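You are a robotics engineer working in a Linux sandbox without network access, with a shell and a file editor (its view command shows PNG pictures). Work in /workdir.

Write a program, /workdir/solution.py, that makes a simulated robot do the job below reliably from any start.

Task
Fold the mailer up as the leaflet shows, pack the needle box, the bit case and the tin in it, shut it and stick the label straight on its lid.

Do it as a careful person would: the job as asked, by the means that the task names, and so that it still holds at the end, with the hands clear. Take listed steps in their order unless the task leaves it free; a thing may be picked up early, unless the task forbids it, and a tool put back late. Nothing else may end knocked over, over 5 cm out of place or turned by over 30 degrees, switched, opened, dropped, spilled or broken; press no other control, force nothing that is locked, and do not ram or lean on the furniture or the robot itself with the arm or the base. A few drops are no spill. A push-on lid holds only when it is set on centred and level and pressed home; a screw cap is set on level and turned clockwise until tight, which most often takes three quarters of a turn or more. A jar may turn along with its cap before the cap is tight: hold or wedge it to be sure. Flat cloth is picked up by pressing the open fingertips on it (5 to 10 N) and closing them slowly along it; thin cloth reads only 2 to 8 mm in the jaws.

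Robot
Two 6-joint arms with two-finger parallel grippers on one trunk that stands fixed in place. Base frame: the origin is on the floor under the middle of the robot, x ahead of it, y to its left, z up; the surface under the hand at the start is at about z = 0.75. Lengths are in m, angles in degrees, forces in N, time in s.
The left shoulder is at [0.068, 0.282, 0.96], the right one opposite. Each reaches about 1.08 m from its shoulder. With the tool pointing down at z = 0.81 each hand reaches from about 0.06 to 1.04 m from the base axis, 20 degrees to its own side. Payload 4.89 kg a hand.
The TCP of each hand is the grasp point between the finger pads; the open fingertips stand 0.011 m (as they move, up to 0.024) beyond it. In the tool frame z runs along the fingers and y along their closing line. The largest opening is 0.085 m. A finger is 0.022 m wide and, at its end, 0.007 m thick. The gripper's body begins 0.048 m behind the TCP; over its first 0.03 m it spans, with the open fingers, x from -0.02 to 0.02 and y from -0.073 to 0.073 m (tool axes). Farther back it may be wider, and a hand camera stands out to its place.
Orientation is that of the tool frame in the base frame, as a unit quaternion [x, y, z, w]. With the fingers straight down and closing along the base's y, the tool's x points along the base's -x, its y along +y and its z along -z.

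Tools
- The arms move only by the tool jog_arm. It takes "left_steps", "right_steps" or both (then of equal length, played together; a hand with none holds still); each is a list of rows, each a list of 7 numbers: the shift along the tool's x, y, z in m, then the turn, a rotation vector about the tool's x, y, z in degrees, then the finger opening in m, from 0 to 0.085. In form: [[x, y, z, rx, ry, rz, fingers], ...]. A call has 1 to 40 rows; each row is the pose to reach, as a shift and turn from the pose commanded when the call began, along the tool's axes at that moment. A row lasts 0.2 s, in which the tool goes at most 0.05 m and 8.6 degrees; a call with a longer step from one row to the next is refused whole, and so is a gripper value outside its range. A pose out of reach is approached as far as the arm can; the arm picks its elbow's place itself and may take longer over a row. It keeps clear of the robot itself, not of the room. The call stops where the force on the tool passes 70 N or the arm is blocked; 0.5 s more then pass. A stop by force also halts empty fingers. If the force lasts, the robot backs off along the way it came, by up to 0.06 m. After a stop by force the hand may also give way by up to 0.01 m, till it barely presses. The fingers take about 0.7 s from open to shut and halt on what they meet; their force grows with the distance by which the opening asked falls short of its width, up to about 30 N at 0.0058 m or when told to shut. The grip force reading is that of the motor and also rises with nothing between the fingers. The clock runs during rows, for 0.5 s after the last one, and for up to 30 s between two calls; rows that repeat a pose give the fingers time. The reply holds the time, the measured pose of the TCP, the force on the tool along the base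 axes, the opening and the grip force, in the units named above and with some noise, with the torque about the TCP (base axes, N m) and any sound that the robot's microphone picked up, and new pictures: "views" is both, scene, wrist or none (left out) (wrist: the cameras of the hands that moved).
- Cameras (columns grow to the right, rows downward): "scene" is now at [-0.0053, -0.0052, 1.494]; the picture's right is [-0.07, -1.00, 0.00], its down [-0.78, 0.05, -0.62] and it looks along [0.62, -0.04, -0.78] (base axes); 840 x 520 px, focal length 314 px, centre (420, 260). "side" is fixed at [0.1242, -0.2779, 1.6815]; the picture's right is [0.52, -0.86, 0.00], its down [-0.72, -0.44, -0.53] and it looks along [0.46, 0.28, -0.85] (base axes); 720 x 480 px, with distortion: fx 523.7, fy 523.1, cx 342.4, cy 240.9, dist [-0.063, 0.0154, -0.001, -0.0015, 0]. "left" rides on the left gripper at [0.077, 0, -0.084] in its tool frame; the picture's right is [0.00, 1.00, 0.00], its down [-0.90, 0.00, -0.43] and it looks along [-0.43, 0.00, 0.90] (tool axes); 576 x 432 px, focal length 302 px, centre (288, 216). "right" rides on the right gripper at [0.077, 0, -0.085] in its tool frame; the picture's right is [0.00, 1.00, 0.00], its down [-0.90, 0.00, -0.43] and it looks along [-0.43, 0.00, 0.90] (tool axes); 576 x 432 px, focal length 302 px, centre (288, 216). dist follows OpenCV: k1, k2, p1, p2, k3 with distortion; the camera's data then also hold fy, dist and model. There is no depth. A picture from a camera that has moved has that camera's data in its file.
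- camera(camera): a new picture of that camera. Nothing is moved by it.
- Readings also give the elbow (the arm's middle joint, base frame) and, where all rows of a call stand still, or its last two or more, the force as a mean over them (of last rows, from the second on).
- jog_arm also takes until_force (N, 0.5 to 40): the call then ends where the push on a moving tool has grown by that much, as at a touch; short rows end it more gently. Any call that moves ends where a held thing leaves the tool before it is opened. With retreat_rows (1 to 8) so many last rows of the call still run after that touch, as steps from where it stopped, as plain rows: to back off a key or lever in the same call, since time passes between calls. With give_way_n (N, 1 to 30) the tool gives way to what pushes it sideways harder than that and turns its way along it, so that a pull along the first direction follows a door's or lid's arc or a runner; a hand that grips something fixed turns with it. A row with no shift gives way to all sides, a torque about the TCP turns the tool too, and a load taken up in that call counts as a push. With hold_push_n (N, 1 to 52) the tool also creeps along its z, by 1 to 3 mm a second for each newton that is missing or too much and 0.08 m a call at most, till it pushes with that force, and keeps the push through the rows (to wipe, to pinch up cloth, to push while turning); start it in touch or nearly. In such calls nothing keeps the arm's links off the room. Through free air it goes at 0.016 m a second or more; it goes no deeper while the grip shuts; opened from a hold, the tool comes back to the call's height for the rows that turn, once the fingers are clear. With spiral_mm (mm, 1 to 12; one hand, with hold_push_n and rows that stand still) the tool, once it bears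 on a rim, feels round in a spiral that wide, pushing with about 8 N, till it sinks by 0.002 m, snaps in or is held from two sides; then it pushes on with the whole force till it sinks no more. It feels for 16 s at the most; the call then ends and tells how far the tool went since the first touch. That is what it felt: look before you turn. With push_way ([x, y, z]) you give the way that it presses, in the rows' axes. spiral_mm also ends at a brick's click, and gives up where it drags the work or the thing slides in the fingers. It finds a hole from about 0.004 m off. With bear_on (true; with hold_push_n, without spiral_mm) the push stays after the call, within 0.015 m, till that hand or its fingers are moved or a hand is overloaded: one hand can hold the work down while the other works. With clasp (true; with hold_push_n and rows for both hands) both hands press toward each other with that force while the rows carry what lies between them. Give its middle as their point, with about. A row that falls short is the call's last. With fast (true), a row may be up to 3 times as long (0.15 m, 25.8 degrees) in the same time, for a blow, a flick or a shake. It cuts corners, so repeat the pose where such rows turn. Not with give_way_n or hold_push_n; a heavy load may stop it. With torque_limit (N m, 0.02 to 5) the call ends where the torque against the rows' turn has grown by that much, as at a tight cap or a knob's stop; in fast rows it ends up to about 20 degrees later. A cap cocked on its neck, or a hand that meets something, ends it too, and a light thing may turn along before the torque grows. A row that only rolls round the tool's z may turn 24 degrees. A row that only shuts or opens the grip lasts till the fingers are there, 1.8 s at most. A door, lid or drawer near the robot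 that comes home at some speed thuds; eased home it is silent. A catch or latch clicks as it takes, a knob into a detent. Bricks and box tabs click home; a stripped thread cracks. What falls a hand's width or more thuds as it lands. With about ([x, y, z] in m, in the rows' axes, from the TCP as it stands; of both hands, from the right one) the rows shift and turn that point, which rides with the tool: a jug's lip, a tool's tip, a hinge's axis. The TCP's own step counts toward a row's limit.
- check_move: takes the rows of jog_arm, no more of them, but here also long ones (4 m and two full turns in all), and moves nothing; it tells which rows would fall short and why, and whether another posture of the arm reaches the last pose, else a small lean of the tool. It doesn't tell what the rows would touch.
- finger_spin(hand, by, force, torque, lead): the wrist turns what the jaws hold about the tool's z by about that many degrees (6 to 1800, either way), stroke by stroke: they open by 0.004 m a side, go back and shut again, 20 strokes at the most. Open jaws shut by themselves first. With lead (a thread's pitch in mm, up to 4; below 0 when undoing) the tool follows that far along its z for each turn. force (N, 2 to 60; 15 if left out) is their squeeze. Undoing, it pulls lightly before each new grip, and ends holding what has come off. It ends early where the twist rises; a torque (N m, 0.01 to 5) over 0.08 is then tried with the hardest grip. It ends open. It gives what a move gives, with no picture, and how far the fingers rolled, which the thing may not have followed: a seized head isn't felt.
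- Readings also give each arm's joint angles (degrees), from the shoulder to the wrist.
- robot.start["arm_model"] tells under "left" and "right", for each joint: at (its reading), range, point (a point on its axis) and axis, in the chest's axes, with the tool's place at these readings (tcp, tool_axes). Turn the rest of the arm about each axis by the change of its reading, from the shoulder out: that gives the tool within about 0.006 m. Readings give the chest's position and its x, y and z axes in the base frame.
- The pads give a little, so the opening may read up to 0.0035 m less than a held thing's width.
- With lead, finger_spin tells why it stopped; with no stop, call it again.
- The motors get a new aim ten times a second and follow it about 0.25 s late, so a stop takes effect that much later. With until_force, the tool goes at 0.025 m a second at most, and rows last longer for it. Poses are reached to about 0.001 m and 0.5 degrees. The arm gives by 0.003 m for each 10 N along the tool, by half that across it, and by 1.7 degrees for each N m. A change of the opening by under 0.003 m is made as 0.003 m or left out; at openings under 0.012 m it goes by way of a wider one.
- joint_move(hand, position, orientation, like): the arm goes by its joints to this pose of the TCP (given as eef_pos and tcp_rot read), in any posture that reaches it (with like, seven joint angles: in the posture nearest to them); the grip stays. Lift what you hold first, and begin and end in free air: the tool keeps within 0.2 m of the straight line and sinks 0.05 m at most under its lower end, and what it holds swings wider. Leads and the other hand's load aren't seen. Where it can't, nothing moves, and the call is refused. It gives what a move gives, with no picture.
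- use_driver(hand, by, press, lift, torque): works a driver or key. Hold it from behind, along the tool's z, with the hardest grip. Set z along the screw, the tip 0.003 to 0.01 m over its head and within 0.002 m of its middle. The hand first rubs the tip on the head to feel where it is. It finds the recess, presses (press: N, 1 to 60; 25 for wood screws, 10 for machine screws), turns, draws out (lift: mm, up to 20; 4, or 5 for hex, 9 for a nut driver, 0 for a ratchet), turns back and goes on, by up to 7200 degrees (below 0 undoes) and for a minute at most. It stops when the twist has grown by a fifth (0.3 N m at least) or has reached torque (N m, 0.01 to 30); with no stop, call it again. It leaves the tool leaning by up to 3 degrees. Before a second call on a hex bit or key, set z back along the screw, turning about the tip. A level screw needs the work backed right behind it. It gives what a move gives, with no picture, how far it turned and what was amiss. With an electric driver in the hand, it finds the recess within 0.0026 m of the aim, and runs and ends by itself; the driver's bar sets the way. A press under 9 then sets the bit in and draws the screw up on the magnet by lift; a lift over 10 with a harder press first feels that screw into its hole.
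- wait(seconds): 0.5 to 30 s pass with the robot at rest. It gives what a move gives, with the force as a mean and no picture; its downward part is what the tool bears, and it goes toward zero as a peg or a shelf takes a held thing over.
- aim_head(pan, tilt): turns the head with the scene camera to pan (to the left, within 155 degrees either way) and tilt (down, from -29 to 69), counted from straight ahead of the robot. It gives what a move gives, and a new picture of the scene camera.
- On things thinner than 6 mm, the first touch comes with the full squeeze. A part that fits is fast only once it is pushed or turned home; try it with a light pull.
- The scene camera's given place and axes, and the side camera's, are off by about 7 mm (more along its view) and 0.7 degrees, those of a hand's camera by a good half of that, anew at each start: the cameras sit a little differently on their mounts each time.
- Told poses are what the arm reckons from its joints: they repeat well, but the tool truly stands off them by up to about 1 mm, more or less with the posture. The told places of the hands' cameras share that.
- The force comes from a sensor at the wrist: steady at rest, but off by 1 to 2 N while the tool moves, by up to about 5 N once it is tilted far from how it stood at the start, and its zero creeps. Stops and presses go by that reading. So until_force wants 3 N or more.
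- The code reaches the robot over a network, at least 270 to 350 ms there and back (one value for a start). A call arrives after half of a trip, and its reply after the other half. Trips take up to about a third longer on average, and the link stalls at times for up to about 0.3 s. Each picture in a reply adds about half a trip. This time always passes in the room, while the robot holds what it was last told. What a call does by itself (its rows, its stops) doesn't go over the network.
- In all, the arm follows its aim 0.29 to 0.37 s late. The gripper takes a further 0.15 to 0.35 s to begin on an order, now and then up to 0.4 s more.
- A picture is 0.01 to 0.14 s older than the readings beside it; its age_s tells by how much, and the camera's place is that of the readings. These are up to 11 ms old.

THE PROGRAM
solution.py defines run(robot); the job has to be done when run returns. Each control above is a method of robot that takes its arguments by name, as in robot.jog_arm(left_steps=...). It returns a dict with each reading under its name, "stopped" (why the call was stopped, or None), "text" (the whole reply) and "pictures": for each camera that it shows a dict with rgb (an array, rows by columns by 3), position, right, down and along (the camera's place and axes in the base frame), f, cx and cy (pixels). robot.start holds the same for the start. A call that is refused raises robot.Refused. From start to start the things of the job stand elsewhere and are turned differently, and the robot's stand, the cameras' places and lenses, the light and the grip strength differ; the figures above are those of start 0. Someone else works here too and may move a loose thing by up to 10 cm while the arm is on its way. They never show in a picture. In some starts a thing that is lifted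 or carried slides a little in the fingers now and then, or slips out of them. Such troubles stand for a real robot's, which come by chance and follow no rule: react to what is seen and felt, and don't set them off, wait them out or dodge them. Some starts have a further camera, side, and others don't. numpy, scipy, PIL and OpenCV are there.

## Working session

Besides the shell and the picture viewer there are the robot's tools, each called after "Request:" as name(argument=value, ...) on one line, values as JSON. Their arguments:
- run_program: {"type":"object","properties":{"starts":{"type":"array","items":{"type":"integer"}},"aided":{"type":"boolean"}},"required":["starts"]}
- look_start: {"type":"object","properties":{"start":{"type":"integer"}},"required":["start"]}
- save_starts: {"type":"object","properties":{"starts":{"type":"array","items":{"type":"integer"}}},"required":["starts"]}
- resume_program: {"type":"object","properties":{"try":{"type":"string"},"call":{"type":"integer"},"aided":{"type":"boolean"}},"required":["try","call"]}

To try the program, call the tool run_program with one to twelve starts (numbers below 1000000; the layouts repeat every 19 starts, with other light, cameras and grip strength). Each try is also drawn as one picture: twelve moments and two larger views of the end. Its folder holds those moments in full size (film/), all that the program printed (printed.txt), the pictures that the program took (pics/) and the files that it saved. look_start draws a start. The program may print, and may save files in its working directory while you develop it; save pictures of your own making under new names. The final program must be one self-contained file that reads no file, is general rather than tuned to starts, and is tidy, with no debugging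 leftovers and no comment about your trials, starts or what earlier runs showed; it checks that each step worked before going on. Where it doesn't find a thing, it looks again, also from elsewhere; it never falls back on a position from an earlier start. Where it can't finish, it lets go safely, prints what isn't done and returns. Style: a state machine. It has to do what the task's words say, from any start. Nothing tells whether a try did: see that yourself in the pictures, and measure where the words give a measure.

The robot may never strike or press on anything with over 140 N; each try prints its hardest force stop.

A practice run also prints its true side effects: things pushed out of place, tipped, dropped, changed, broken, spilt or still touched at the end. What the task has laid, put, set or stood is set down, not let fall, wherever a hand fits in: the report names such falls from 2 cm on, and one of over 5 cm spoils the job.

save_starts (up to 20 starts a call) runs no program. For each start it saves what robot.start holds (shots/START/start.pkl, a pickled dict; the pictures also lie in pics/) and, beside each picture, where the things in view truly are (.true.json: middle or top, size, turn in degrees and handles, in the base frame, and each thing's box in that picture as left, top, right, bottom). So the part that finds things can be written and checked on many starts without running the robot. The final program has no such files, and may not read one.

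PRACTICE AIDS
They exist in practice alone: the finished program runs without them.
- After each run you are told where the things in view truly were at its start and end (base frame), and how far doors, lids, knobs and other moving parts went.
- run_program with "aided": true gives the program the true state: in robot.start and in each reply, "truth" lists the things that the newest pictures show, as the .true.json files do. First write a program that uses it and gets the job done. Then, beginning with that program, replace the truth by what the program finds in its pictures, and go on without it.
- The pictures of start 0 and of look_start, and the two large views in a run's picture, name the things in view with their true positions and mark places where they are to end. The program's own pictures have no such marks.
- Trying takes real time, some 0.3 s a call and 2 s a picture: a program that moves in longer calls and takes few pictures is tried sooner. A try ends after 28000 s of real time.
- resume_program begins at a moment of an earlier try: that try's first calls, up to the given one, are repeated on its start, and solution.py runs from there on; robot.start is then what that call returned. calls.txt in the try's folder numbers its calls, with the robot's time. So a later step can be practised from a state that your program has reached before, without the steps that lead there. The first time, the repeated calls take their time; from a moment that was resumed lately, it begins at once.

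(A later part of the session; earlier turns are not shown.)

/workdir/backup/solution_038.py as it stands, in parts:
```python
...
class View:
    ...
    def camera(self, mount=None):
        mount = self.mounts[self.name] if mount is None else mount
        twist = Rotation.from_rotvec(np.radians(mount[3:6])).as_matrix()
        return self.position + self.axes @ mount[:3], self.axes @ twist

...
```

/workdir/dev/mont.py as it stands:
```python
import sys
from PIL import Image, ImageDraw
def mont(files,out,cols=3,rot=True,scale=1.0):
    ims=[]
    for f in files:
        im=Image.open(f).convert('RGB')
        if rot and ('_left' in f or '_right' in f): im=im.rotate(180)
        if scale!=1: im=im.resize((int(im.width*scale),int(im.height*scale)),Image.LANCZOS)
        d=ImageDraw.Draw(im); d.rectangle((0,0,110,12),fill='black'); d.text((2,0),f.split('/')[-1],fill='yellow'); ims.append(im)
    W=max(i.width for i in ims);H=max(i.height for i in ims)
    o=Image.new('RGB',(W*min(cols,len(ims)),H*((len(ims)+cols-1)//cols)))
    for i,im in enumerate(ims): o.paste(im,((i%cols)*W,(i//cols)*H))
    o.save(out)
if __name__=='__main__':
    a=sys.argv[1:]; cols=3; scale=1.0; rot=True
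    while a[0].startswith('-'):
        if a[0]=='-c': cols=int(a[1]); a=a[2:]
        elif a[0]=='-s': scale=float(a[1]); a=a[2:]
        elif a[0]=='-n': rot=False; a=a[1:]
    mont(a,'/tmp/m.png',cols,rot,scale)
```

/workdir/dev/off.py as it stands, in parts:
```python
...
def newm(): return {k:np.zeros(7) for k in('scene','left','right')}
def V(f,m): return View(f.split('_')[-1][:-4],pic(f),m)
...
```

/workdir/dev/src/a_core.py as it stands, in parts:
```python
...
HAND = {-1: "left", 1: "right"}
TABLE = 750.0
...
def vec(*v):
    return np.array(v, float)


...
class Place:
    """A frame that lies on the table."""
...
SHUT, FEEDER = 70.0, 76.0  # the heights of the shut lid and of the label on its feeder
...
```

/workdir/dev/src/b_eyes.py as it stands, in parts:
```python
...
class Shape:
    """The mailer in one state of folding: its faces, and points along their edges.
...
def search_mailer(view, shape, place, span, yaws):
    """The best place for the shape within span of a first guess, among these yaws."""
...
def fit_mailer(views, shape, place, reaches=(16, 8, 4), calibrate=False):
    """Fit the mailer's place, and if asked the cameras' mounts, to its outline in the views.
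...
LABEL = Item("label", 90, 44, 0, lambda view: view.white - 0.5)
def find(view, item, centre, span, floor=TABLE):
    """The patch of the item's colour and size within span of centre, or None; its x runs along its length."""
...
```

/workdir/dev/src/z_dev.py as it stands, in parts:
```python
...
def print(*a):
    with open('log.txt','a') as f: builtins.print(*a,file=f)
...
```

```bash
cd /workdir && cat dev/src/c_fold.py
```

```text
# ---------------------------------------------------------------- hand work

class Folder(Watcher):
    """The hand work on the mailer, all in its frame."""

    def rest_pose(self, side):
        """Out of the way, with the hand's camera on the mailer."""
        return self.box.pose(vec(225 * side, -45, 190), vec(0.35 * side, 0, 1), -Y, self.arms.aim[side].gap)

    def withdraw(self, poses):
        """Lift the hands out of the work and take them to these poses."""
        arms = self.arms
        for side in poses:
            arms.unbear(side)
        arms.both({side: [arms.shifted(side, max(0, TABLE + 135 - arms.aim[side].p[2]) * Z), pose]
                   for side, pose in poses.items()})

    def retire(self, *sides):
        self.withdraw({side: self.rest_pose(side) for side in sides or HAND})

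    def stand_back(self):
        """Give the head a free view of the bench."""
        self.withdraw({side: Place(500, -600 * side, 0).pose(250 * Z, Z, -X, OPEN) for side in HAND})

    def slide(self, way, diagonal):
        """Take the flat blank along the way by two opposite notches.

        One finger of each hand stands on an ear; that keeps the other one, in the notch, just off the table.
        """
        arms = self.arms

        def poses(*stations):
            return {side: [place.pose(side * vec(*(1, diagonal) * np.add(NOTCH, slack), 0) + z * Z,
                                      vec(0.072 * side, 0, 1), -Y, 26)
                           for place, slack, z in stations] for side in HAND}

        arms.both(poses((self.box, 6, 120), (self.box, 6, 28)))
        self.confirm()
        arms.both(poses((self.box, 6, 6)), until_force=6)
        arms.both(poses(*[(self.box, 6, -0.6)] * 2), speed=2)
        arms.both(poses((self.box, 0, -0.6)), speed=3)
        arms.both(poses(*[(place, 0, -0.6) for place in way]), speed=7, spin=2)
        self.box = way[-1]
        self.note("slid", 1)
        arms.both(poses((self.box, 1, 4), (self.box, 4, 30)), speed=10)
        self.retire()

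    def feel_table(self, side):
        """Let the fingertips down on the bare table; returns its height as this hand reads it."""
        if not self.arms.touch(side, 9) or self.arms.tip(side)[2] > TABLE + 1.7:
            raise Trouble("no bare table under the fingers")
        return self.arms.tip(side)[2] - TABLE

    def hold(self, side, spot, up, cam, gap, force=40, height=CARD):
        """Press the mailer to the table with the fingertips."""
        low = height + 4 + 11 * np.hypot(*unit(up)[:2])
        self.arms.arrive(side, *[self.box.pose(vec(*spot, z), up, cam, gap) for z in (120, 85)])
        self.arms.go(side, self.box.pose(vec(*spot, low), up, cam, gap), until_force=12)
        self.confirm()
        self.arms.bear(side, force)

    def hold_inside(self, side):
        self.hold(side, (41 * side, -5), Z, side * X - Y, 20)

    def pinch_pose(self, panel, r, t, slant, cam, gap=0.0, place=None):
        """Jaws on both faces of a panel, their tips at (r, t), the hand slanted in its plane."""
        up = cos(slant) * panel.u + sin(slant) * panel.e
        across = cam * (cos(slant) * panel.e - sin(slant) * panel.u)
        return (place or self.box).pose(panel.at(r, t), up, across, gap, max(gap, CARD))

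    def push_pose(self, panel, r, t, up, cam):
        """Shut fingertips against the outer face of a panel."""
        R = tool_axes(up, cam)
        reach = 11 * abs(panel.n @ R[:, 0]) + 6.5 * abs(panel.n @ R[:, 1])
        return self.box.pose(panel.at(r, t, -CARD / 2 - reach), up, cam)

    def pry(self, side, panel_at, length, t):
        """Raise a flat panel by pressing the back of the fingers on its edge and following its arc."""
        arms, flat = self.arms, panel_at(0)

        def against(a, squeeze, floor):
            return self.box.pose(panel_at(a).at(length - squeeze, t, -CARD / 2) + 5.3 * flat.u + floor * Z, Z, -Y)

        arms.arrive(side, against(0, -6, 100), against(0, -6, 14), against(0, -6, 3))
        floor = self.feel_table(side) - 0.2
        arc = [against(0, s, floor) for s in (-1, 1, 3, 5, 5)]
        arc += [against(a, np.interp(a, (0, 15, 38, 62), (5, 6, 6, 2)), floor - np.interp(a, (38, 62, 90), (0, 4, 12)))
                for a in (1, 2.5, 4.5, *steps(4.5, 50, 3.5), *steps(50, 96, 6))]
        arms.go(side, *arc, *[arc[-1]] * 4)
        self.note(f"pried {floor:.1f}", side)
        arms.go(side, arms.shifted(side, self.box.R @ (length * flat.u - 8 * Z)), speed=15)

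    def seize(self, side, pose, wide, overlap):
        """Slip the jaws over a free panel and shut them; pose(gap) is where they are to hold it."""
        arms = self.arms

        def short(distance, gap):
            there = pose(gap)
            return there._replace(p=there.p - distance * there.R[:, 2])

        arms.arrive(side, short(overlap + 16, wide))
        self.note("to seize", side)
        arms.go(side, short(11, wide), until_force=10)
        arms.go(side, *[short(11, 12)] * 4, short(5, 12), pose(12), pose(0))
        if not 1.0 < arms.grip(side, 0) < 6:
            raise Trouble("the panel is not between the jaws")

    def raise_wall(self, side, end):
        """Take a long wall by an ear and fold it far over, so that it springs back to upright."""
        arms = self.arms

        def pose(a, gap=0.0):
            bent = np.interp(a, (0, 30, 90, 127, 150), (48, 36, 6, -14, -32))
            return self.pinch_pose(ear(side, end, a, bent), 18, 26, 30, 1, gap)

        self.hold(-side, (-10 * side, 82 * end), Z - 0.45 * side * X, -side * X, 24)
        self.angles["ear", side, end] = UNKNOWN
        self.pry(side, partial(ear, side, end, 0), EAR, 27)
        self.seize(side, partial(pose, 0), 36, 40)
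        self.retire(-side)
        self.angles["wall", end] = UNKNOWN
        arms.go(side, *map(pose, steps(0, 151, 6)))
        arms.wait(8)
        self.note("wall over", side)
        arms.go(side, *map(pose, steps(151, 88, 7)))
        arms.go(side, *[pose(88, 30)] * 3)
        arms.go(side, arms.backed(side, 55))

    def fold_ear(self, side, end):
        """Sweep an ear round against its wall with a low fingertip; it springs back to square."""
        def pose(a):
            late = np.interp(a, (50, 115), (0, 1))
            lean = vec(-0.11 * side, -0.25, 0.12) if end > 0 else 0.18 * Y
            up = vec(0.77 * side, 0, 0.62) + late * lean
            return self.push_pose(ear(side, end, 88, a), 35, 17, up, 0.6 * late * Z - Y)

        arms, first = self.arms, pose(-42)
        self.angles["ear", side, end] = UNKNOWN
        arms.arrive(side, first._replace(p=first.p + self.box.R @ vec(50 * side, 0, 70)), first)
        arms.go(side, *map(pose, steps(-42, 168, 8.5)))
        arms.wait(3)
        self.note("ear over", side)
        arms.go(side, *map(pose, steps(168, 60, 14)))
        arms.go(side, arms.shifted(side, self.box.R @ vec(45 * side, 0, 85)))

    def square_wall(self, side, end):
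        """Draw a long wall upright by its folded ear, till the ear stands on the base."""
        arms = self.arms

        def pose(a, gap=0.0):
            return self.pinch_pose(ear(side, end, a, 90), 28, 46, 78 - 16 * end, -end, gap)

        self.seize(side, partial(pose, 80), 26, 24)
        arms.move({side: [pose(a) for a in steps(80, 93, 1.3)]}, until_force=5)
        arms.grip(side, 22)
        arms.go(side, arms.backed(side, 42))
        self.angles.update({("ear", side, end): 90, ("wall", end): 88})

    def raise_side(self, side):
        """Crease the foot of a side wall; it is left leaning outward."""
        arms = self.arms

        def pose(outer, roll, gap=0.0):
            return self.pinch_pose(inner_wall(side, outer, roll), 38, 0, 0, -1, gap)

        self.angles["roll", side] = UNKNOWN
        self.pry(side, partial(inner_wall, side, 0), INNER, 0)
        self.seize(side, partial(pose, 0, 48), 46, 31)
        self.angles["outer", side] = UNKNOWN
        arms.go(side, *[pose(a, np.interp(a, (0, 30, 80), (48, 22, 8))) for a in steps(0, 80, 6)])
        arms.go(side, *[pose(a, np.interp(a, (40, 80), (22, 8))) for a in steps(80, 42, 8)], *[pose(42, 22, 36)] * 3)
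        arms.go(side, arms.backed(side, 45))
        self.note("side let go", side)

    def roll_side(self, side):
        """One finger rolls the inner wall over the ears while the other backs the outer wall."""
        arms = self.arms

        def pose(roll, off=0.0):
            panel = inner_wall(side, np.interp(roll, (22, 70, 92), (42, 72, 90)), roll)
            lean = np.interp(roll, (70, 100, 170), (44, 20, 0))
            backing = np.interp(roll, (70, 92, 125), (138, 104, 99.8))
            up, across = sin(lean) * side * X + cos(lean) * Z, cos(lean) * side * X - sin(lean) * Z
            finger = panel.at(45, 0, -CARD / 2 - PAD / 2 * abs(panel.n @ across) - off)
            gap = (backing - side * finger[0]) / cos(lean) - PAD / 2 if roll > 70 else 71
            return self.box.pose(finger + (gap + PAD) / 2 * across, up, -Y, gap)

        start = pose(22, 22)
        arms.arrive(side, start._replace(p=start.p + self.box.R @ vec(15 * side, 0, 35)), start)
        arms.go(side, pose(22, 11), *map(pose, steps(18, 70, 4)))
        self.note("rolled 70", side)
        for stage in (70, 92, 2.5), (92, 175, 5):
            arms.go(side, *map(pose, steps(*stage)), until_force=25)
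            self.note(f"rolled {stage[1]}", side)
        if arms.opening(side) > 24:
            raise Trouble("the inner wall did not roll in")

    def seat_tabs(self, side):
        """The inner fingertip edges the tabs toward their slots; after each bit the palm presses the wall's top."""
        arms, before = self.arms, self.arms.clicks

        def pose(x, z):
            return self.box.pose(vec(x * side, 30, z), vec(min(0, 95.5 - x) * side, -36, 68), -Y, 16)

        arms.go(side, pose(94, 26), pose(94, 18), speed=8, spin=5)
        for x in (*np.arange(95.0, 103.0, 0.7), *np.arange(93.95, 103.0, 0.7)):
            arms.go(side, *[pose(x, 18)] * 3, pose(x, 10), *[pose(x, 2)] * 3)
            self.note(f"peck {x:.1f}", side)
            if arms.clicks > before:
                break
        arms.go(side, *[pose(95, 20)] * 2, speed=8)
        arms.grip(side, 30)
        arms.go(side, arms.backed(side, 80))
        if arms.clicks == before:
            raise Trouble("the tabs did not click home")
        self.angles.update({("outer", side): 90, ("roll", side): 180})

    def fold_wing(self, side):
        """Sweep a wing round against the lid; it springs back to square."""
        def pose(a):
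            return self.push_pose(wing(side, a), 40, 42, vec(0.82 * side, 0.35 * min(0, cos(a + 20)), 0.57), -Y)

        arms, first = self.arms, pose(-16)
        self.angles["wing", side] = UNKNOWN
        arms.arrive(side, first._replace(p=first.p + self.box.R @ vec(70 * side, 0, 25)), first)
        arms.go(side, *map(pose, steps(-16, 170, 7.8)))
        arms.wait(3)
        arms.go(side, *map(pose, steps(170, 60, 14)))
        arms.go(side, arms.shifted(side, self.box.R @ vec(60 * side, 0, 40)))

    def hold_rim(self, side):
        """Press on the outer edge of a side wall's top, clear of the lid's way."""
        self.hold(side, (104.5 * side, 0), vec(0.4 * side, 0, 1), side * X, 56, 30, 65)

    def fold_flap(self, side):
        """Press the flap's edge down along its arc, in two bites; a push from behind would bend the lid instead."""
        def pose(a, squeeze, behind):
            edge = flap(a).at(FLAP - squeeze, 0, -CARD / 2)
            return self.box.pose(edge + np.interp(a, (80, 110), (behind, -2)) * Y, vec(0.2 * side, 0, 1), -Y)

        arms, rest = self.arms, self.angles.get("flap", 0)
        self.angles["flap"] = UNKNOWN
        arms.arrive(side, pose(0, -45, 0)._replace(p=self.rest_pose(side).p + 95 * Z), pose(0, -45, 0))
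        for start, end, behind in [(0, 45, 0), (18, 108, 5)][rest > 10:]:
            arms.go(side, pose(start, -10, behind))
            arc = [pose(a, np.interp(a, (0, 6, 30, 70), (2, 4, 4, 0)), behind) for a in steps(start, end, 3.3)]
            arms.go(side, *arc, speed=5)
            arms.wait(1)
            self.note(f"flap {end}", side)
            arms.go(side, arms.shifted(side, 0.7 * end * Z), speed=15)

    def fold_lid(self, side):
        """Break the lid's crease from behind."""
        def pose(a):
            return self.push_pose(lid(a), 88, 0, vec(0.15 * side, 0, 1), side * X)

        arms, first = self.arms, pose(-9)
        self.angles["lid"] = UNKNOWN
        arms.arrive(side, first._replace(p=self.rest_pose(side).p + 80 * Z), first._replace(p=first.p + 95 * Z), first)
        arms.go(side, *map(pose, steps(-9, 62, 4)))
        arms.go(side, *map(pose, steps(62, 30, 8)))
        arms.go(side, arms.shifted(side, 45 * Z))
        self.note("lid let go", side)

    def shut_lid(self, side):
        """One finger leads the lid down while the other tucks the flap in behind the front wall."""
        arms = self.arms

        def straddle(a, bent, rise=0.0):
            back, front = lid(a).at(LID - 24, 0, -CARD / 2), flap(bent, a).at(30, 0, -CARD / 2)
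            up = unit(np.cross(front - back, X))
            return self.box.pose((back + front) / 2 + rise * up, up, side * X, np.linalg.norm(front - back))

        def press(a):
            lean = np.interp(a, (68, 86), (22, 0))
            tip = lid(a).at(LID - 24, 0, -CARD / 2) - 30 * vec(0, cos(lean), sin(lean))
            return self.box.pose(tip, vec(0, -sin(lean), cos(lean)), side * X, 60)

        arms.arrive(side, straddle(42, 62, 45), straddle(42, 62, 20))
        arms.go(side, straddle(42, 62), speed=5)
        arms.go(side, *[straddle(46, b) for b in steps(62, 120, 4)], *[straddle(46, 120)] * 2)
        self.note("flap in", side)
        arms.go(side, *[straddle(a, np.interp(a, (58, 68), (120, 112))) for a in steps(46, 68, 2)])
        self.note("lid 68", side)
        arms.go(side, *[press(68)] * 3, *map(press, steps(68, 86, 2)), speed=4, spin=3)
        arms.touch(side, 14, 10)
        arms.wait(10)
        self.note("lid home", side)
        arms.go(side, arms.shifted(side, 60 * Z), speed=6)
```

```bash
cd /workdir && cat dev/src/d_pack.py; ls dev; cat dev/off.py; ls runs/039_start51/pics | grep png | tr '\n' ' '
```

```text
class Packer(Folder):
    """The left hand's work with the things to be packed."""

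    def __init__(self, robot):
        super().__init__(robot)
        self.places, self.load = {}, None

    def seek(self, item):
        """Look for a thing on the bench: with the head, then with the left hand from several places."""
        self.stand_back()
        place = find(self.view("scene"), item, vec(600, 300), 350)
        for spot in (vec(520, 620), vec(740, 620), vec(740, 330), vec(520, 330), vec(520, 40)):
            if place is None:
                self.arms.go(-1, Place(*spot, 0).pose(300 * Z, Z, -X, OPEN))
                place = find(self.view("left"), item, spot, 230)
        if place is None:
            raise Trouble(f"the {item.name} is not in sight")
        return place

    @staticmethod
    def grip_pose(item, place, z, gap=0.0):
        """Jaws across the width of a thing, leaning away from the lid once it is in the box."""
        return place.pose(z * Z, Z - 0.12 * X, -X, gap, item.width)

    def pick(self, item, z, attempt):
        """Close in on a thing by the hand's camera and grip it with the fingertips z above the table."""
        arms, wide = self.arms, item.width + (22, 14, 28)[attempt % 3]
        place = self.places.pop(item, None) or self.seek(item)
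        if self.angles and self.in_box(place):
            raise Trouble(f"the {item.name} lies in the box, but is not seen from close by")
        for height in (130, 45, 45, 45, 45):
            arms.arrive(-1, self.grip_pose(item, place, height, wide))
            before, place = place, find(self.view("left"), item, place.origin, 130)
            self.note(f"saw {item.name}", place=place)
            if place is None:
                raise Trouble(f"the {item.name} is not where it was")
            yaw = (0, 50, -50)[attempt % 3] if item is TIN else place.yaw
            place = Place(*place.origin[:2], yaw if height > 45 else before.yaw + wrap(yaw - before.yaw, 180))
            if height == 45 and place.offset(before) < 8:
                break
        arms.go(-1, self.grip_pose(item, place, 28, wide))
        arms.go(-1, self.grip_pose(item, place, z, wide), until_force=8)
        if abs(arms.grip(-1, 0) - item.width + 1) > 5:
            raise Trouble(f"the {item.name} is not between the jaws")
        self.load = item, place, z
        self.carry(arms.shifted(-1, 23 * Z), speed=12)

    def carry(self, *poses, speed=28):
        item = self.load[0]
        self.arms.go(-1, *poses, holding=True, speed=speed, spin=6)
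        if self.arms.opening(-1) < item.width - 8:
            raise Trouble(f"the {item.name} has slipped out")

    def lower(self, place, z, clearance):
        """Let the load down till it stands, at the lowest with the fingertips at z, and let go of it."""
        arms, item = self.arms, self.load[0]
        arms.move({-1: [self.grip_pose(item, place, z)]}, speed=2.5, holding=True, until_force=3.5)
        self.note(f"set {item.name}", -1)
        arms.grip(-1, item.width + clearance)
        self.load = None
        arms.go(-1, arms.shifted(-1, 26 * Z), speed=12)

    def set_down(self, place):
        item, _, z = self.load
        self.carry(self.grip_pose(item, place, z + 23), self.grip_pose(item, place, z + 9))
        self.lower(place, z - 2, 18)
        self.places[item] = place

    def put_in(self, x, z):
        """Carry the load low to the box, over its wall and down to its floor at x."""
        item, _, depth = self.load

        def at(x):
            return Place(*self.box.world(vec(x, 3, 0))[:2], self.box.yaw + 90)

        self.carry(*[self.grip_pose(item, at(u), depth + height)
                     for u, height in ((-215, 23), (-165, 82), (x, 82), (x, 26))])
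        self.lower(at(x), z, 4)

    def in_box(self, place):
        return place is not None and (abs(self.box.local(place.origin)[:2]) < (85, 50)).all()

    def inside(self, item):
        """Look into the box, if need be twice; where the thing lies in it, or None."""
        arms = self.arms
        for outlook in vec(0, 0, 125), vec(-15, 0, 160):
            arms.arrive(-1, arms.shifted(-1, max(0, TABLE + 125 - arms.aim[-1].p[2]) * Z),
                        self.box.pose(outlook, Z - 0.12 * Y, -Y, 50))
            place = find(self.view("left"), item, self.box.origin, 90, TABLE + CARD)
            self.note(f"inside {item.name}", place=place)
            if self.in_box(place):
                return self.box.local(place.origin)[:2]
        return None

    def push_aside(self, item, spot, x):
        """Shove a thing from its spot along the floor of the box to x, with the back of the shut fingers."""
        arms, behind = self.arms, np.sign(x) * (item.width / 2 + 12.5)
        start = spot[0] - behind - 4 * np.sign(x)

        def pose(u, z):
            return self.box.pose(vec(u, spot[1], z), Z - 0.12 * Y, -Y)

        arms.go(-1, *[pose(start, 110)] * 2, pose(start, 30))
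        arms.go(-1, pose(start, 9), until_force=6)
        arms.go(-1, *[pose(x - behind, 9)] * 2, speed=4)
        arms.go(-1, pose(x - behind - 6 * np.sign(x), 10), speed=4)
build.sh
d1.py
d2.py
d3.py
d4.py
d5.py
d6.py
d7.py
dry.py
e1.py
e10.py
e2.py
e3.py
e4.py
e5.py
e6.py
e7.py
e8.py
e9.py
ends.py
final.sh
from.sh
grid.py
kin.py
lay.py
lib0.py
lib1.py
lint.py
mk.sh
mont.py
off.py
old_z_dev.py
out.sh
pset.py
res.py
src
t1.py
t2.py
t3.py
t4.py
t5.py
t6.py
vis.py
import sys,glob,json,time; sys.path.insert(0,'/workdir/dev')
from PIL import Image
exec(''.join(open(f).read() for f in sorted(glob.glob('/workdir/dev/src/[a-b]*_*.py'))))
np.set_printoptions(precision=2,suppress=True,linewidth=200)
def pic(f):
    c=json.load(open(f.replace('.png','.json'))); c['rgb']=np.array(Image.open(f).convert('RGB')); return c
def newm(): return {k:np.zeros(7) for k in('scene','left','right')}
def V(f,m): return View(f.split('_')[-1][:-4],pic(f),m)
def draw(view,f,shape,place,reach=4,k=2):
    im=cv2.resize(pic(f)['rgb'],None,fx=k,fy=k,interpolation=cv2.INTER_CUBIC)
    for face in shape.faces[::2]: cv2.polylines(im,[np.round((view.project(place.world(face))+.5)*k*8-4).clip(-3e4,3e4).astype(np.int32)],True,(255,255,0),1,cv2.LINE_AA,3)
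    for u in view.edges(shape,place,reach)[2]: cv2.circle(im,tuple(np.round((u+.5)*k-.5).astype(int).tolist()),2,(255,0,0),-1)
    return im
000_left.png 000_right.png 000_scene.png 000_side.png 002_scene.png 003_scene.png 006_left.png 007_right.png 009_left.png 010_right.png 013_left.png 014_right.png 017_scene.png 019_left.png 022_left.png 035_scene.png 038_left.png 041_left.png 054_scene.png 058_left.png 060_left.png 073_scene.png 075_scene.png 077_scene.png 078_left.png 079_right.png 081_scene.png 092_scene.png 093_left.png 094_right.png 095_scene.png 096_left.png 097_right.png 101_scene.png 102_right.png 125_scene.png 126_left.png 127_right.png 128_scene.png 129_left.png 130_right.png 134_scene.png 135_left.png 158_scene.png 159_left.png 160_right.png 161_scene.png 162_left.png 163_right.png 166_scene.png 167_left.png 199_scene.png 200_left.png 201_right.png 204_scene.png 205_right.png 236_scene.png 237_left.png 238_right.png 241_scene.png 242_right.png 273_scene.png 274_left.png 275_right.png 276_scene.png 277_left.png 278_right.png 282_scene.png 283_left.png 316_scene.png 317_left.png 318_right.png 319_scene.png 320_left.png 321_right.png 324_left.png 326_left.png 336_left.png 343_left.png 345_scene.png 346_left.png 347_right.png 351_left.png 353_left.png 363_left.png 370_left.png 372_scene.png 373_left.png 374_right.png 377_left.png 379_left.png 389_left.png 391_scene.png 392_left.png 393_right.png 396_scene.png 397_right.png 406_scene.png 407_left.png 408_right.png 409_scene.png 410_left.png 411_right.png 414_scene.png 415_left.png 424_scene.png 425_left.png 426_right.png 427_scene.png 428_left.png 429_right.png 432_scene.png 433_left.png 449_scene.png 450_left.png 451_right.png 452_scene.png 453_left.png 454_right.png 457_scene.png 458_left.png 477_scene.png 478_left.png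 479_right.png 480_scene.png 481_left.png 482_right.png 485_right.png 507_scene.png 508_left.png 509_right.png 511_left.png 513_scene.png 514_left.png 515_right.png 517_left.png 520_right.png 522_scene.png 524_scene.png 525_left.png 526_right.png 529_left.png 532_right.png 534_scene.png 536_scene.png 537_left.png 538_right.png 541_left.png 544_right.png 546_scene.png 548_scene.png 549_left.png 550_right.png 553_left.png 556_right.png 558_scene.png 560_scene.png 561_left.png 562_right.png 565_left.png 568_right.png 570_scene.png 
```

```bash
cd /workdir && cat > dev/t7.py <<'E'
# the program's own estimates, worked out again from the pictures of a try
import sys; exec(open('/workdir/dev/off.py').read())
import os
def estimates(d):
    P=sorted(glob.glob(d+'/pics/*.png'),key=lambda f:int(os.path.basename(f).split('_')[0]))
    P=[f for f in P if not os.path.basename(f).startswith('000')]
    m=newm(); flat=Shape({})
    vs=[V(f,m) for f in P[1:8]]
    g=search_mailer(vs[0],flat,Place(600,0,0),300,np.arange(-180,180,3)); g,s=fit_mailer(vs[:1],flat,g)
    box,s=fit_mailer(vs,flat,g,(20,10,5,3),calibrate=True)
    fl=find(vs[0],LABEL,vec(650,-350),300,TABLE+FEEDER)
    return P,m,fl
if __name__=='__main__':
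    d=sys.argv[1]; P,m,fl=estimates(d)
    print({k:v.round(3).tolist() for k,v in m.items()}, fl.origin, fl.yaw)
    v=V(d+'/pics/485_right.png',m); l=find(v,LABEL,fl.origin,60,TABLE+FEEDER); print('label',l.origin,l.yaw)
    ang={('wall',1):88,('wall',-1):88,'flap':88,'lid':91}
    for s in HAND: ang.update({('ear',s,1):90,('ear',s,-1):90,('outer',s):90,('roll',s):180,('wing',s):90})
    vs=[V(d+f'/pics/{n}.png',m) for n in('480_scene','481_left','482_right')]
    g=search_mailer(vs[0],Shape(ang),Place(480,120,-86),150,np.arange(-110,-60,3)); b,s=fit_mailer(vs,Shape(ang),g); print('box',b.origin,b.yaw,s)
E
python3 dev/t7.py runs/039_start51; python3 dev/mont.py -c 2 runs/039_start51/pics/{485_right,507_scene,508_left,509_right}.png
```

```text
{'scene': [-10.272, -0.859, 8.122, 0.615, 0.291, -0.453, 0.437], 'left': [1.717, 1.044, 6.577, 0.14, -0.18, -0.06, 0.059], 'right': [-0.178, -2.815, -2.254, 0.035, 0.023, -0.018, 0.097]} [ 437.15 -461.99  826.  ] 81.57302856445312
label [ 436.68 -462.83  826.  ] 82.3595962524414
box [469.32 122.27 750.  ] -91.947075049001 0.8535440503892483
```

View /tmp/m.png

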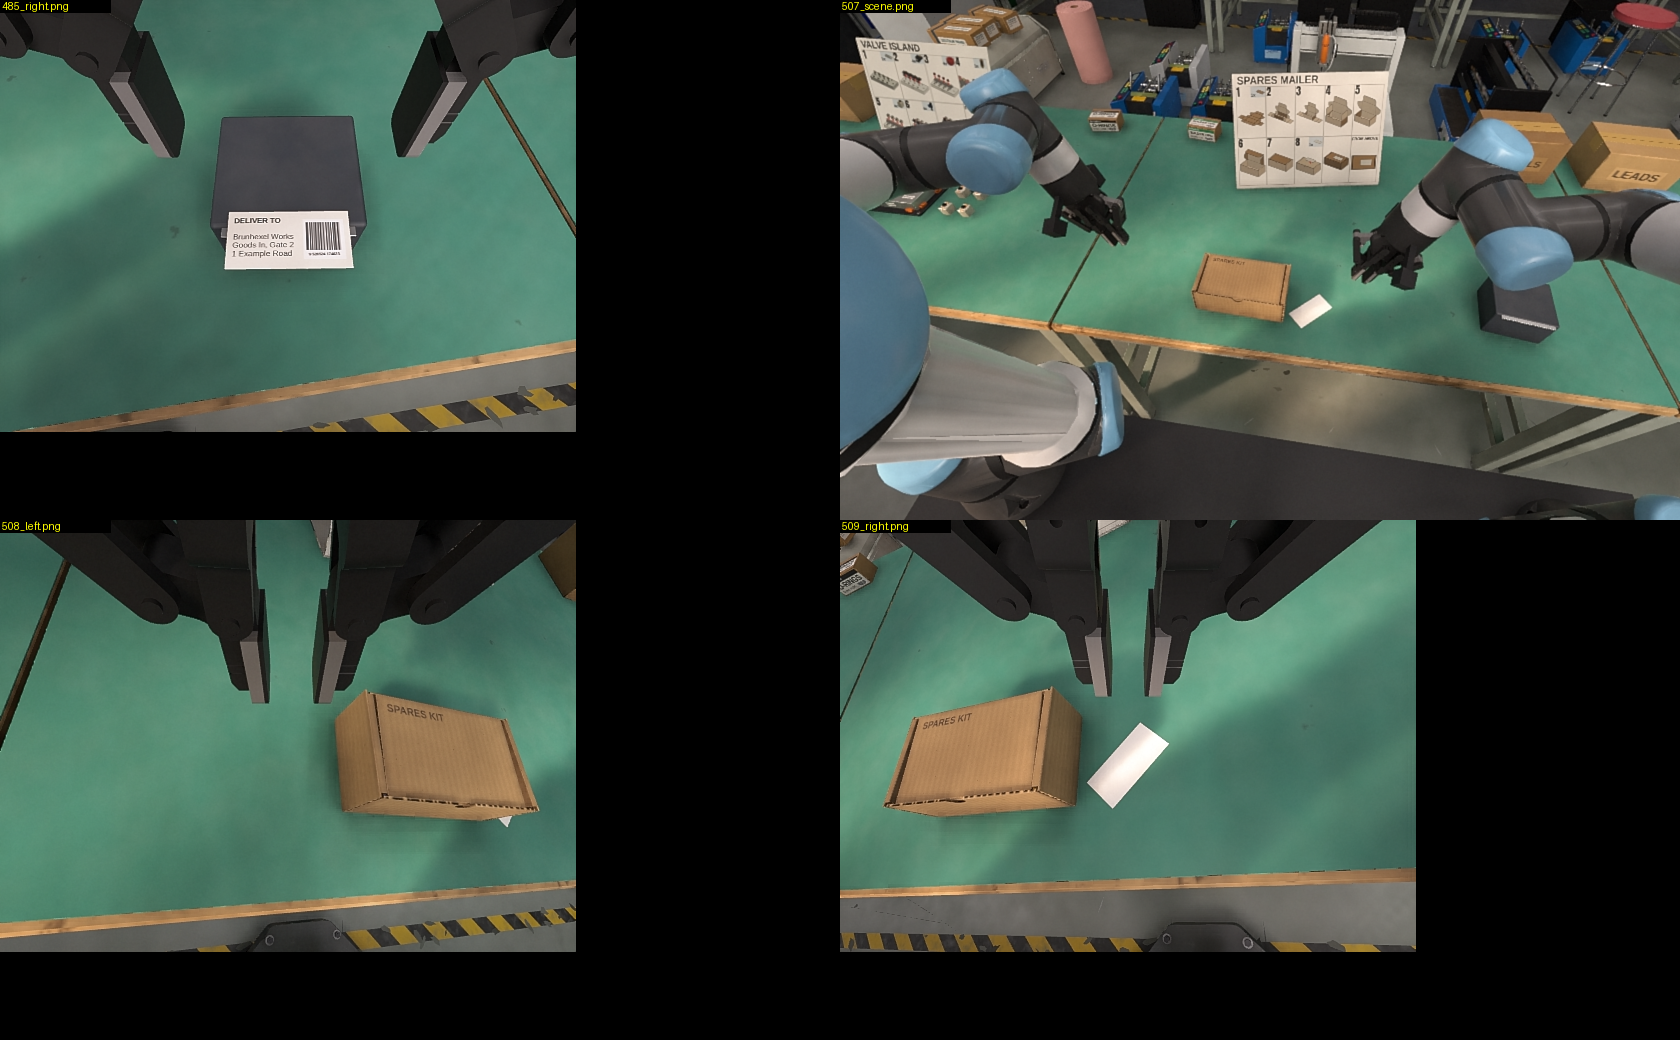

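```bash
cd /workdir && cat > solution.py <<'E'
def run(robot):
    s=robot.start
    print({k:s[k] for k in s if 'right_' in k and 'joint' not in k}, s.get('stopped'))
    for c in ('scene','right','left','side'):
        try: r=robot.camera(camera=c)
        except Exception as e: print(c,e); continue
        print(c,[t for t in r.get('truth',[]) if t['name']=='label'])
E
```

```text
(no output)
```

Request:
resume_program(try="039_start51", call=454, aided=true)

```text
start 51: the program ran to its end; ended at 924 s after 4 calls; force stops 0; side effects: sk label is still touched; picture: runs/040_start51/film.png
truly, at the start (base frame, m): mailer middle [0.49, -0.159, 0.752], turned -126.0 degrees; needle box middle [0.393, 0.087, 0.759], turned 7.0 degrees; mailer inside top [0.493, -0.162, 0.753], turned -126.0 degrees; bit case middle [0.557, 0.31, 0.758], turned -174.0 degrees; tin middle [0.641, 0.129, 0.758], turned 26.0 degrees; label middle [0.438, -0.462, 0.826], turned -98.0 degrees; mailer right lid wing middle [0.564, -0.353, 0.751], turned to 0.0 degrees (shut 90.0, open 0.0); mailer right back ear middle [0.489, -0.306, 0.752], turned to -0.0 degrees (shut 90.0, open 0.0); label feeder middle [0.498, -0.47, 0.787], turned -98.0 degrees; mailer lid middle [0.631, -0.263, 0.751], turned to 0.0 degrees (shut 90.0, open 0.0); mailer back wall middle [0.561, -0.211, 0.752], turned to 0.0 degrees (shut 90.0, open 0.0); mailer right outer wall middle [0.412, -0.266, 0.752], turned to 0.0 degrees (shut 90.0, open 0.0); mailer right wall top middle [0.389, -0.296, 0.752], turned to -0.0 degrees (shut 90.0, open 0.0); mailer tuck flap middle [0.697, -0.312, 0.751], turned to 0.0 degrees (shut 90.0, open 0.0); mailer right inner wall middle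 [0.368, -0.326, 0.752], turned to -0.0 degrees (shut 90.0, open 0.0); mailer left lid wing middle [0.697, -0.172, 0.751], turned to 0.0 degrees (shut 90.0, open 0.0)
truly, at the end (base frame, m): label middle [0.469, 0.121, 0.871], turned -92.0 degrees; mailer lid middle [0.471, 0.123, 0.817], turned to 91.5 degrees (shut 90.0, open 0.0); mailer right wall top middle [0.468, 0.027, 0.82], turned to 85.4 degrees (shut 90.0, open 0.0); mailer right lid wing middle [0.47, 0.037, 0.792], turned to 92.4 degrees (shut 90.0, open 0.0); mailer front wall middle [0.416, 0.124, 0.785], turned to 89.3 degrees (shut 90.0, open 0.0); mailer tuck flap middle [0.419, 0.124, 0.784], turned to 88.2 degrees (shut 90.0, open 0.0); mailer right inner wall middle [0.468, 0.031, 0.787], turned to 94.0 degrees (shut 90.0, open 0.0); mailer right front ear middle [0.437, 0.029, 0.784], turned to 89.8 degrees (shut 90.0, open 0.0); mailer right outer wall middle [0.468, 0.024, 0.786], turned to 89.6 degrees (shut 90.0, open 0.0); mailer left wall top middle [0.474, 0.218, 0.82], turned to 89.9 degrees (shut 90.0, open 0.0); mailer back wall middle [0.524, 0.121, 0.786], turned to 91.0 degrees (shut 90.0, open 0.0); mailer left outer wall middle [0.474, 0.221, 0.786], turned to 89.6 degrees (shut 90.0, open 0.0); mailer left lid wing middle [0.475, 0.208, 0.792], turned to 92.6 degrees (shut 90.0, open 0.0); mailer left inner wall middle [0.474, 0.214, 0.786], turned to 89.5 degrees (shut 90.0, open 0.0)
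truly, parts that move: mailer right lid wing turns from 90 (shut) to 0 (open) degrees: 0 at the start, 0 to 160.4 on the way, 92.4 at the end; mailer right back ear turns from 90 (shut) to 0 (open) degrees: -0 at the start, -13.1 to 157.3 on the way, 89.5 at the end; mailer lid turns from 90 (shut) to 0 (open) degrees: 0 at the start, -2.3 to 91.5 on the way, 91.5 at the end; mailer back wall turns from 90 (shut) to 0 (open) degrees: 0 at the start, -0.2 to 148.1 on the way, 91 at the end; mailer right outer wall turns from 90 (shut) to 0 (open) degrees: 0 at the start, -0.1 to 90.4 on the way, 89.6 at the end; mailer right wall top turns from 90 (shut) to 0 (open) degrees: -0 at the start, -3.1 to 87 on the way, 85.4 at the end; mailer tuck flap turns from 90 (shut) to 0 (open) degrees: 0 at the start, 0 to 109.9 on the way, 88.2 at the end; mailer right inner wall turns from 90 (shut) to 0 (open) degrees: -0 at the start, -0.1 to 127.3 on the way, 94 at the end
{'right_eef_pos': [0.4459, 0.0837, 0.9139], 'right_tcp_rot': [0.078, 0.91, 0.376, 0.156], 'right_contact_force': [-1.2, -0.4, 0.6], 'right_ft_torque': [-0.08, -0.04, -0.13], 'right_finger_gap': 0.0005, 'right_gripper_force': 30.9, 'right_elbow': [0.204, -0.3228, 1.348]} None
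scene [{'name': 'label', 'centre': [0.469, 0.121, 0.871], 'size': [0.09, 0.044, 0.0], 'yaw': -92.0, 'tilt': 50, 'foot_top_z': [0.837, 0.905]}]
right [{'name': 'label', 'centre': [0.469, 0.121, 0.871], 'size': [0.09, 0.044, 0.0], 'yaw': -92.0, 'tilt': 50, 'foot_top_z': [0.837, 0.905]}]
left [{'name': 'label', 'centre': [0.469, 0.121, 0.871], 'size': [0.09, 0.044, 0.0], 'yaw': -92.0, 'tilt': 50, 'foot_top_z': [0.837, 0.905]}]
side [{'name': 'label', 'centre': [0.469, 0.121, 0.871], 'size': [0.09, 0.044, 0.0], 'yaw': -92.0, 'tilt': 50, 'foot_top_z': [0.837, 0.905]}]
```

Request:
resume_program(try="039_start51", call=455, aided=true)

```text
start 51: the program ran to its end; ended at 930 s after 4 calls; force stops 0; side effects: sk label is still touched; picture: runs/041_start51/film.png
truly, at the start (base frame, m): mailer middle [0.49, -0.159, 0.752], turned -126.0 degrees; needle box middle [0.393, 0.087, 0.759], turned 7.0 degrees; mailer inside top [0.493, -0.162, 0.753], turned -126.0 degrees; bit case middle [0.557, 0.31, 0.758], turned -174.0 degrees; tin middle [0.641, 0.129, 0.758], turned 26.0 degrees; label middle [0.438, -0.462, 0.826], turned -98.0 degrees; mailer right lid wing middle [0.564, -0.353, 0.751], turned to 0.0 degrees (shut 90.0, open 0.0); mailer right back ear middle [0.489, -0.306, 0.752], turned to -0.0 degrees (shut 90.0, open 0.0); label feeder middle [0.498, -0.47, 0.787], turned -98.0 degrees; mailer lid middle [0.631, -0.263, 0.751], turned to 0.0 degrees (shut 90.0, open 0.0); mailer back wall middle [0.561, -0.211, 0.752], turned to 0.0 degrees (shut 90.0, open 0.0); mailer right outer wall middle [0.412, -0.266, 0.752], turned to 0.0 degrees (shut 90.0, open 0.0); mailer right wall top middle [0.389, -0.296, 0.752],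 turned to -0.0 degrees (shut 90.0, open 0.0); mailer tuck flap middle [0.697, -0.312, 0.751], turned to 0.0 degrees (shut 90.0, open 0.0); mailer right inner wall middle [0.368, -0.326, 0.752], turned to -0.0 degrees (shut 90.0, open 0.0); mailer left lid wing middle [0.697, -0.172, 0.751], turned to 0.0 degrees (shut 90.0, open 0.0)
truly, at the end (base frame, m): mailer middle [0.471, 0.122, 0.751], turned -92.0 degrees; label middle [0.468, 0.105, 0.83], turned -92.0 degrees; mailer right wall top middle [0.468, 0.027, 0.82], turned to 85.4 degrees (shut 90.0, open 0.0); mailer right lid wing middle [0.47, 0.036, 0.793], turned to 92.4 degrees (shut 90.0, open 0.0); mailer right front ear middle [0.438, 0.028, 0.784], turned to 89.8 degrees (shut 90.0, open 0.0); mailer right inner wall middle [0.468, 0.031, 0.787], turned to 94.0 degrees (shut 90.0, open 0.0); mailer right outer wall middle [0.468, 0.023, 0.786], turned to 89.6 degrees (shut 90.0, open 0.0); mailer lid middle [0.472, 0.122, 0.818], turned to 91.0 degrees (shut 90.0, open 0.0); mailer tuck flap middle [0.42, 0.124, 0.786], turned to 88.6 degrees (shut 90.0, open 0.0); mailer front wall middle [0.417, 0.124, 0.785], turned to 89.4 degrees (shut 90.0, open 0.0); mailer back wall middle [0.525, 0.12, 0.786], turned to 90.8 degrees (shut 90.0, open 0.0); mailer left wall top middle [0.474, 0.217, 0.82], turned to 89.9 degrees (shut 90.0, open 0.0); mailer left lid wing middle [0.475, 0.208, 0.793], turned to 92.6 degrees (shut 90.0, open 0.0); mailer left outer wall middle [0.474, 0.22, 0.786], turned to 89.6 degrees (shut 90.0, open 0.0); mailer left inner wall middle [0.474, 0.213, 0.786], turned to 89.5 degrees (shut 90.0, open 0.0)
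truly, parts that move: mailer right lid wing turns from 90 (shut) to 0 (open) degrees: 0 at the start, 0 to 92.4 on the way, 92.4 at the end; mailer right back ear turns from 90 (shut) to 0 (open) degrees: -0 at the start, -0 to -0 on the way, -0 at the end; mailer lid turns from 90 (shut) to 0 (open) degrees: 0 at the start, 0 to 91.5 on the way, 91 at the end; mailer back wall turns from 90 (shut) to 0 (open) degrees: 0 at the start, 0 to 91 on the way, 90.8 at the end; mailer right outer wall turns from 90 (shut) to 0 (open) degrees: 0 at the start, 0 to 89.6 on the way, 89.6 at the end; mailer right wall top turns from 90 (shut) to 0 (open) degrees: -0 at the start, -0 to 85.4 on the way, 85.4 at the end; mailer tuck flap turns from 90 (shut) to 0 (open) degrees: 0 at the start, 0 to 88.6 on the way, 88.6 at the end; mailer right inner wall turns from 90 (shut) to 0 (open) degrees: -0 at the start, -0 to 94 on the way, 94 at the end
{'right_eef_pos': [0.4449, 0.0564, 0.8494], 'right_tcp_rot': [0.077, 0.909, 0.378, 0.157], 'right_contact_force': [-1.0, 0.8, 2.9], 'right_ft_torque': [-0.01, -0.08, -0.13], 'right_finger_gap': 0.0005, 'right_gripper_force': 30.9, 'right_elbow': [0.259, -0.3038, 1.318]} None
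scene [{'name': 'label', 'centre': [0.468, 0.105, 0.83], 'size': [0.09, 0.044, 0.0], 'yaw': -92.0, 'tilt': 1, 'foot_top_z': [0.819, 0.841]}]
right [{'name': 'label', 'centre': [0.468, 0.105, 0.83], 'size': [0.09, 0.044, 0.0], 'yaw': -92.0, 'tilt': 1, 'foot_top_z': [0.819, 0.841]}]
left [{'name': 'label', 'centre': [0.468, 0.105, 0.83], 'size': [0.09, 0.044, 0.0], 'yaw': -92.0, 'tilt': 1, 'foot_top_z': [0.819, 0.841]}]
side [{'name': 'label', 'centre': [0.468, 0.105, 0.83], 'size': [0.09, 0.044, 0.0], 'yaw': -92.0, 'tilt': 1, 'foot_top_z': [0.819, 0.841]}]
```

Request:
resume_program(try="039_start51", call=461, aided=true)

```text
start 51: the program ran to its end; ended at 939 s after 4 calls; force stops 0; side effects: sk label is still touched; sk box lid is still touched; picture: runs/042_start51/film.png
truly, at the start (base frame, m): mailer middle [0.49, -0.159, 0.752], turned -126.0 degrees; needle box middle [0.393, 0.087, 0.759], turned 7.0 degrees; mailer inside top [0.493, -0.162, 0.753], turned -126.0 degrees; bit case middle [0.557, 0.31, 0.758], turned -174.0 degrees; tin middle [0.641, 0.129, 0.758], turned 26.0 degrees; label middle [0.438, -0.462, 0.826], turned -98.0 degrees; mailer right lid wing middle [0.564, -0.353, 0.751], turned to 0.0 degrees (shut 90.0, open 0.0); mailer right back ear middle [0.489, -0.306, 0.752], turned to -0.0 degrees (shut 90.0, open 0.0); label feeder middle [0.498, -0.47, 0.787], turned -98.0 degrees; mailer lid middle [0.631, -0.263, 0.751], turned to 0.0 degrees (shut 90.0, open 0.0); mailer back wall middle [0.561, -0.211, 0.752], turned to 0.0 degrees (shut 90.0, open 0.0); mailer right outer wall middle [0.412, -0.266, 0.752], turned to 0.0 degrees (shut 90.0, open 0.0); mailer right wall top middle [0.389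, -0.296, 0.752], turned to -0.0 degrees (shut 90.0, open 0.0); mailer tuck flap middle [0.697, -0.312, 0.751], turned to 0.0 degrees (shut 90.0, open 0.0); mailer right inner wall middle [0.368, -0.326, 0.752], turned to -0.0 degrees (shut 90.0, open 0.0); mailer left lid wing middle [0.697, -0.172, 0.751], turned to 0.0 degrees (shut 90.0, open 0.0)
truly, at the end (base frame, m): mailer middle [0.471, 0.122, 0.751], turned -92.0 degrees; label middle [0.468, 0.105, 0.829], turned -92.0 degrees; mailer lid middle [0.472, 0.122, 0.817], turned to 91.5 degrees (shut 90.0, open 0.0); mailer right wall top middle [0.468, 0.027, 0.82], turned to 85.4 degrees (shut 90.0, open 0.0); mailer right lid wing middle [0.47, 0.036, 0.792], turned to 92.4 degrees (shut 90.0, open 0.0); mailer right front ear middle [0.437, 0.028, 0.784], turned to 89.8 degrees (shut 90.0, open 0.0); mailer right inner wall middle [0.468, 0.031, 0.787], turned to 94.0 degrees (shut 90.0, open 0.0); mailer right outer wall middle [0.467, 0.023, 0.786], turned to 89.6 degrees (shut 90.0, open 0.0); mailer tuck flap middle [0.42, 0.124, 0.785], turned to 88.1 degrees (shut 90.0, open 0.0); mailer front wall middle [0.417, 0.124, 0.785], turned to 89.4 degrees (shut 90.0, open 0.0); mailer back wall middle [0.524, 0.12, 0.786], turned to 90.7 degrees (shut 90.0, open 0.0); mailer left wall top middle [0.474, 0.217, 0.82], turned to 89.8 degrees (shut 90.0, open 0.0); mailer left inner wall middle [0.474, 0.213, 0.786], turned to 89.6 degrees (shut 90.0, open 0.0); mailer left outer wall middle [0.474, 0.22, 0.786], turned to 89.6 degrees (shut 90.0, open 0.0)
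truly, parts that move: mailer right lid wing turns from 90 (shut) to 0 (open) degrees: 0 at the start, 0 to 92.4 on the way, 92.4 at the end; mailer right back ear turns from 90 (shut) to 0 (open) degrees: -0 at the start, -0 to -0 on the way, -0 at the end; mailer lid turns from 90 (shut) to 0 (open) degrees: 0 at the start, 0 to 91.5 on the way, 91.5 at the end; mailer back wall turns from 90 (shut) to 0 (open) degrees: 0 at the start, 0 to 91 on the way, 90.7 at the end; mailer right outer wall turns from 90 (shut) to 0 (open) degrees: 0 at the start, 0 to 89.6 on the way, 89.6 at the end; mailer right wall top turns from 90 (shut) to 0 (open) degrees: -0 at the start, -0 to 85.4 on the way, 85.4 at the end; mailer tuck flap turns from 90 (shut) to 0 (open) degrees: 0 at the start, 0 to 89.1 on the way, 88.1 at the end; mailer right inner wall turns from 90 (shut) to 0 (open) degrees: -0 at the start, -0 to 94 on the way, 94 at the end
{'right_eef_pos': [0.4448, 0.0564, 0.8485], 'right_tcp_rot': [0.075, 0.909, 0.377, 0.159], 'right_contact_force': [-2.1, 0.5, 0.3], 'right_mean force': [-1.19, 0.26, 1.81], 'right_ft_torque': [-0.04, -0.32, -0.08], 'right_finger_gap': 0.0008, 'right_gripper_force': 31.5, 'right_elbow': [0.259, -0.3041, 1.3172]} None
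scene [{'name': 'label', 'centre': [0.468, 0.105, 0.829], 'size': [0.09, 0.044, 0.0], 'yaw': -92.0, 'tilt': 2, 'foot_top_z': [0.818, 0.841]}]
right [{'name': 'label', 'centre': [0.468, 0.105, 0.829], 'size': [0.09, 0.044, 0.0], 'yaw': -92.0, 'tilt': 2, 'foot_top_z': [0.818, 0.841]}]
left [{'name': 'label', 'centre': [0.468, 0.105, 0.829], 'size': [0.09, 0.044, 0.0], 'yaw': -92.0, 'tilt': 2, 'foot_top_z': [0.818, 0.841]}]
side [{'name': 'label', 'centre': [0.468, 0.105, 0.829], 'size': [0.09, 0.044, 0.0], 'yaw': -92.0, 'tilt': 2, 'foot_top_z': [0.818, 0.841]}]
```

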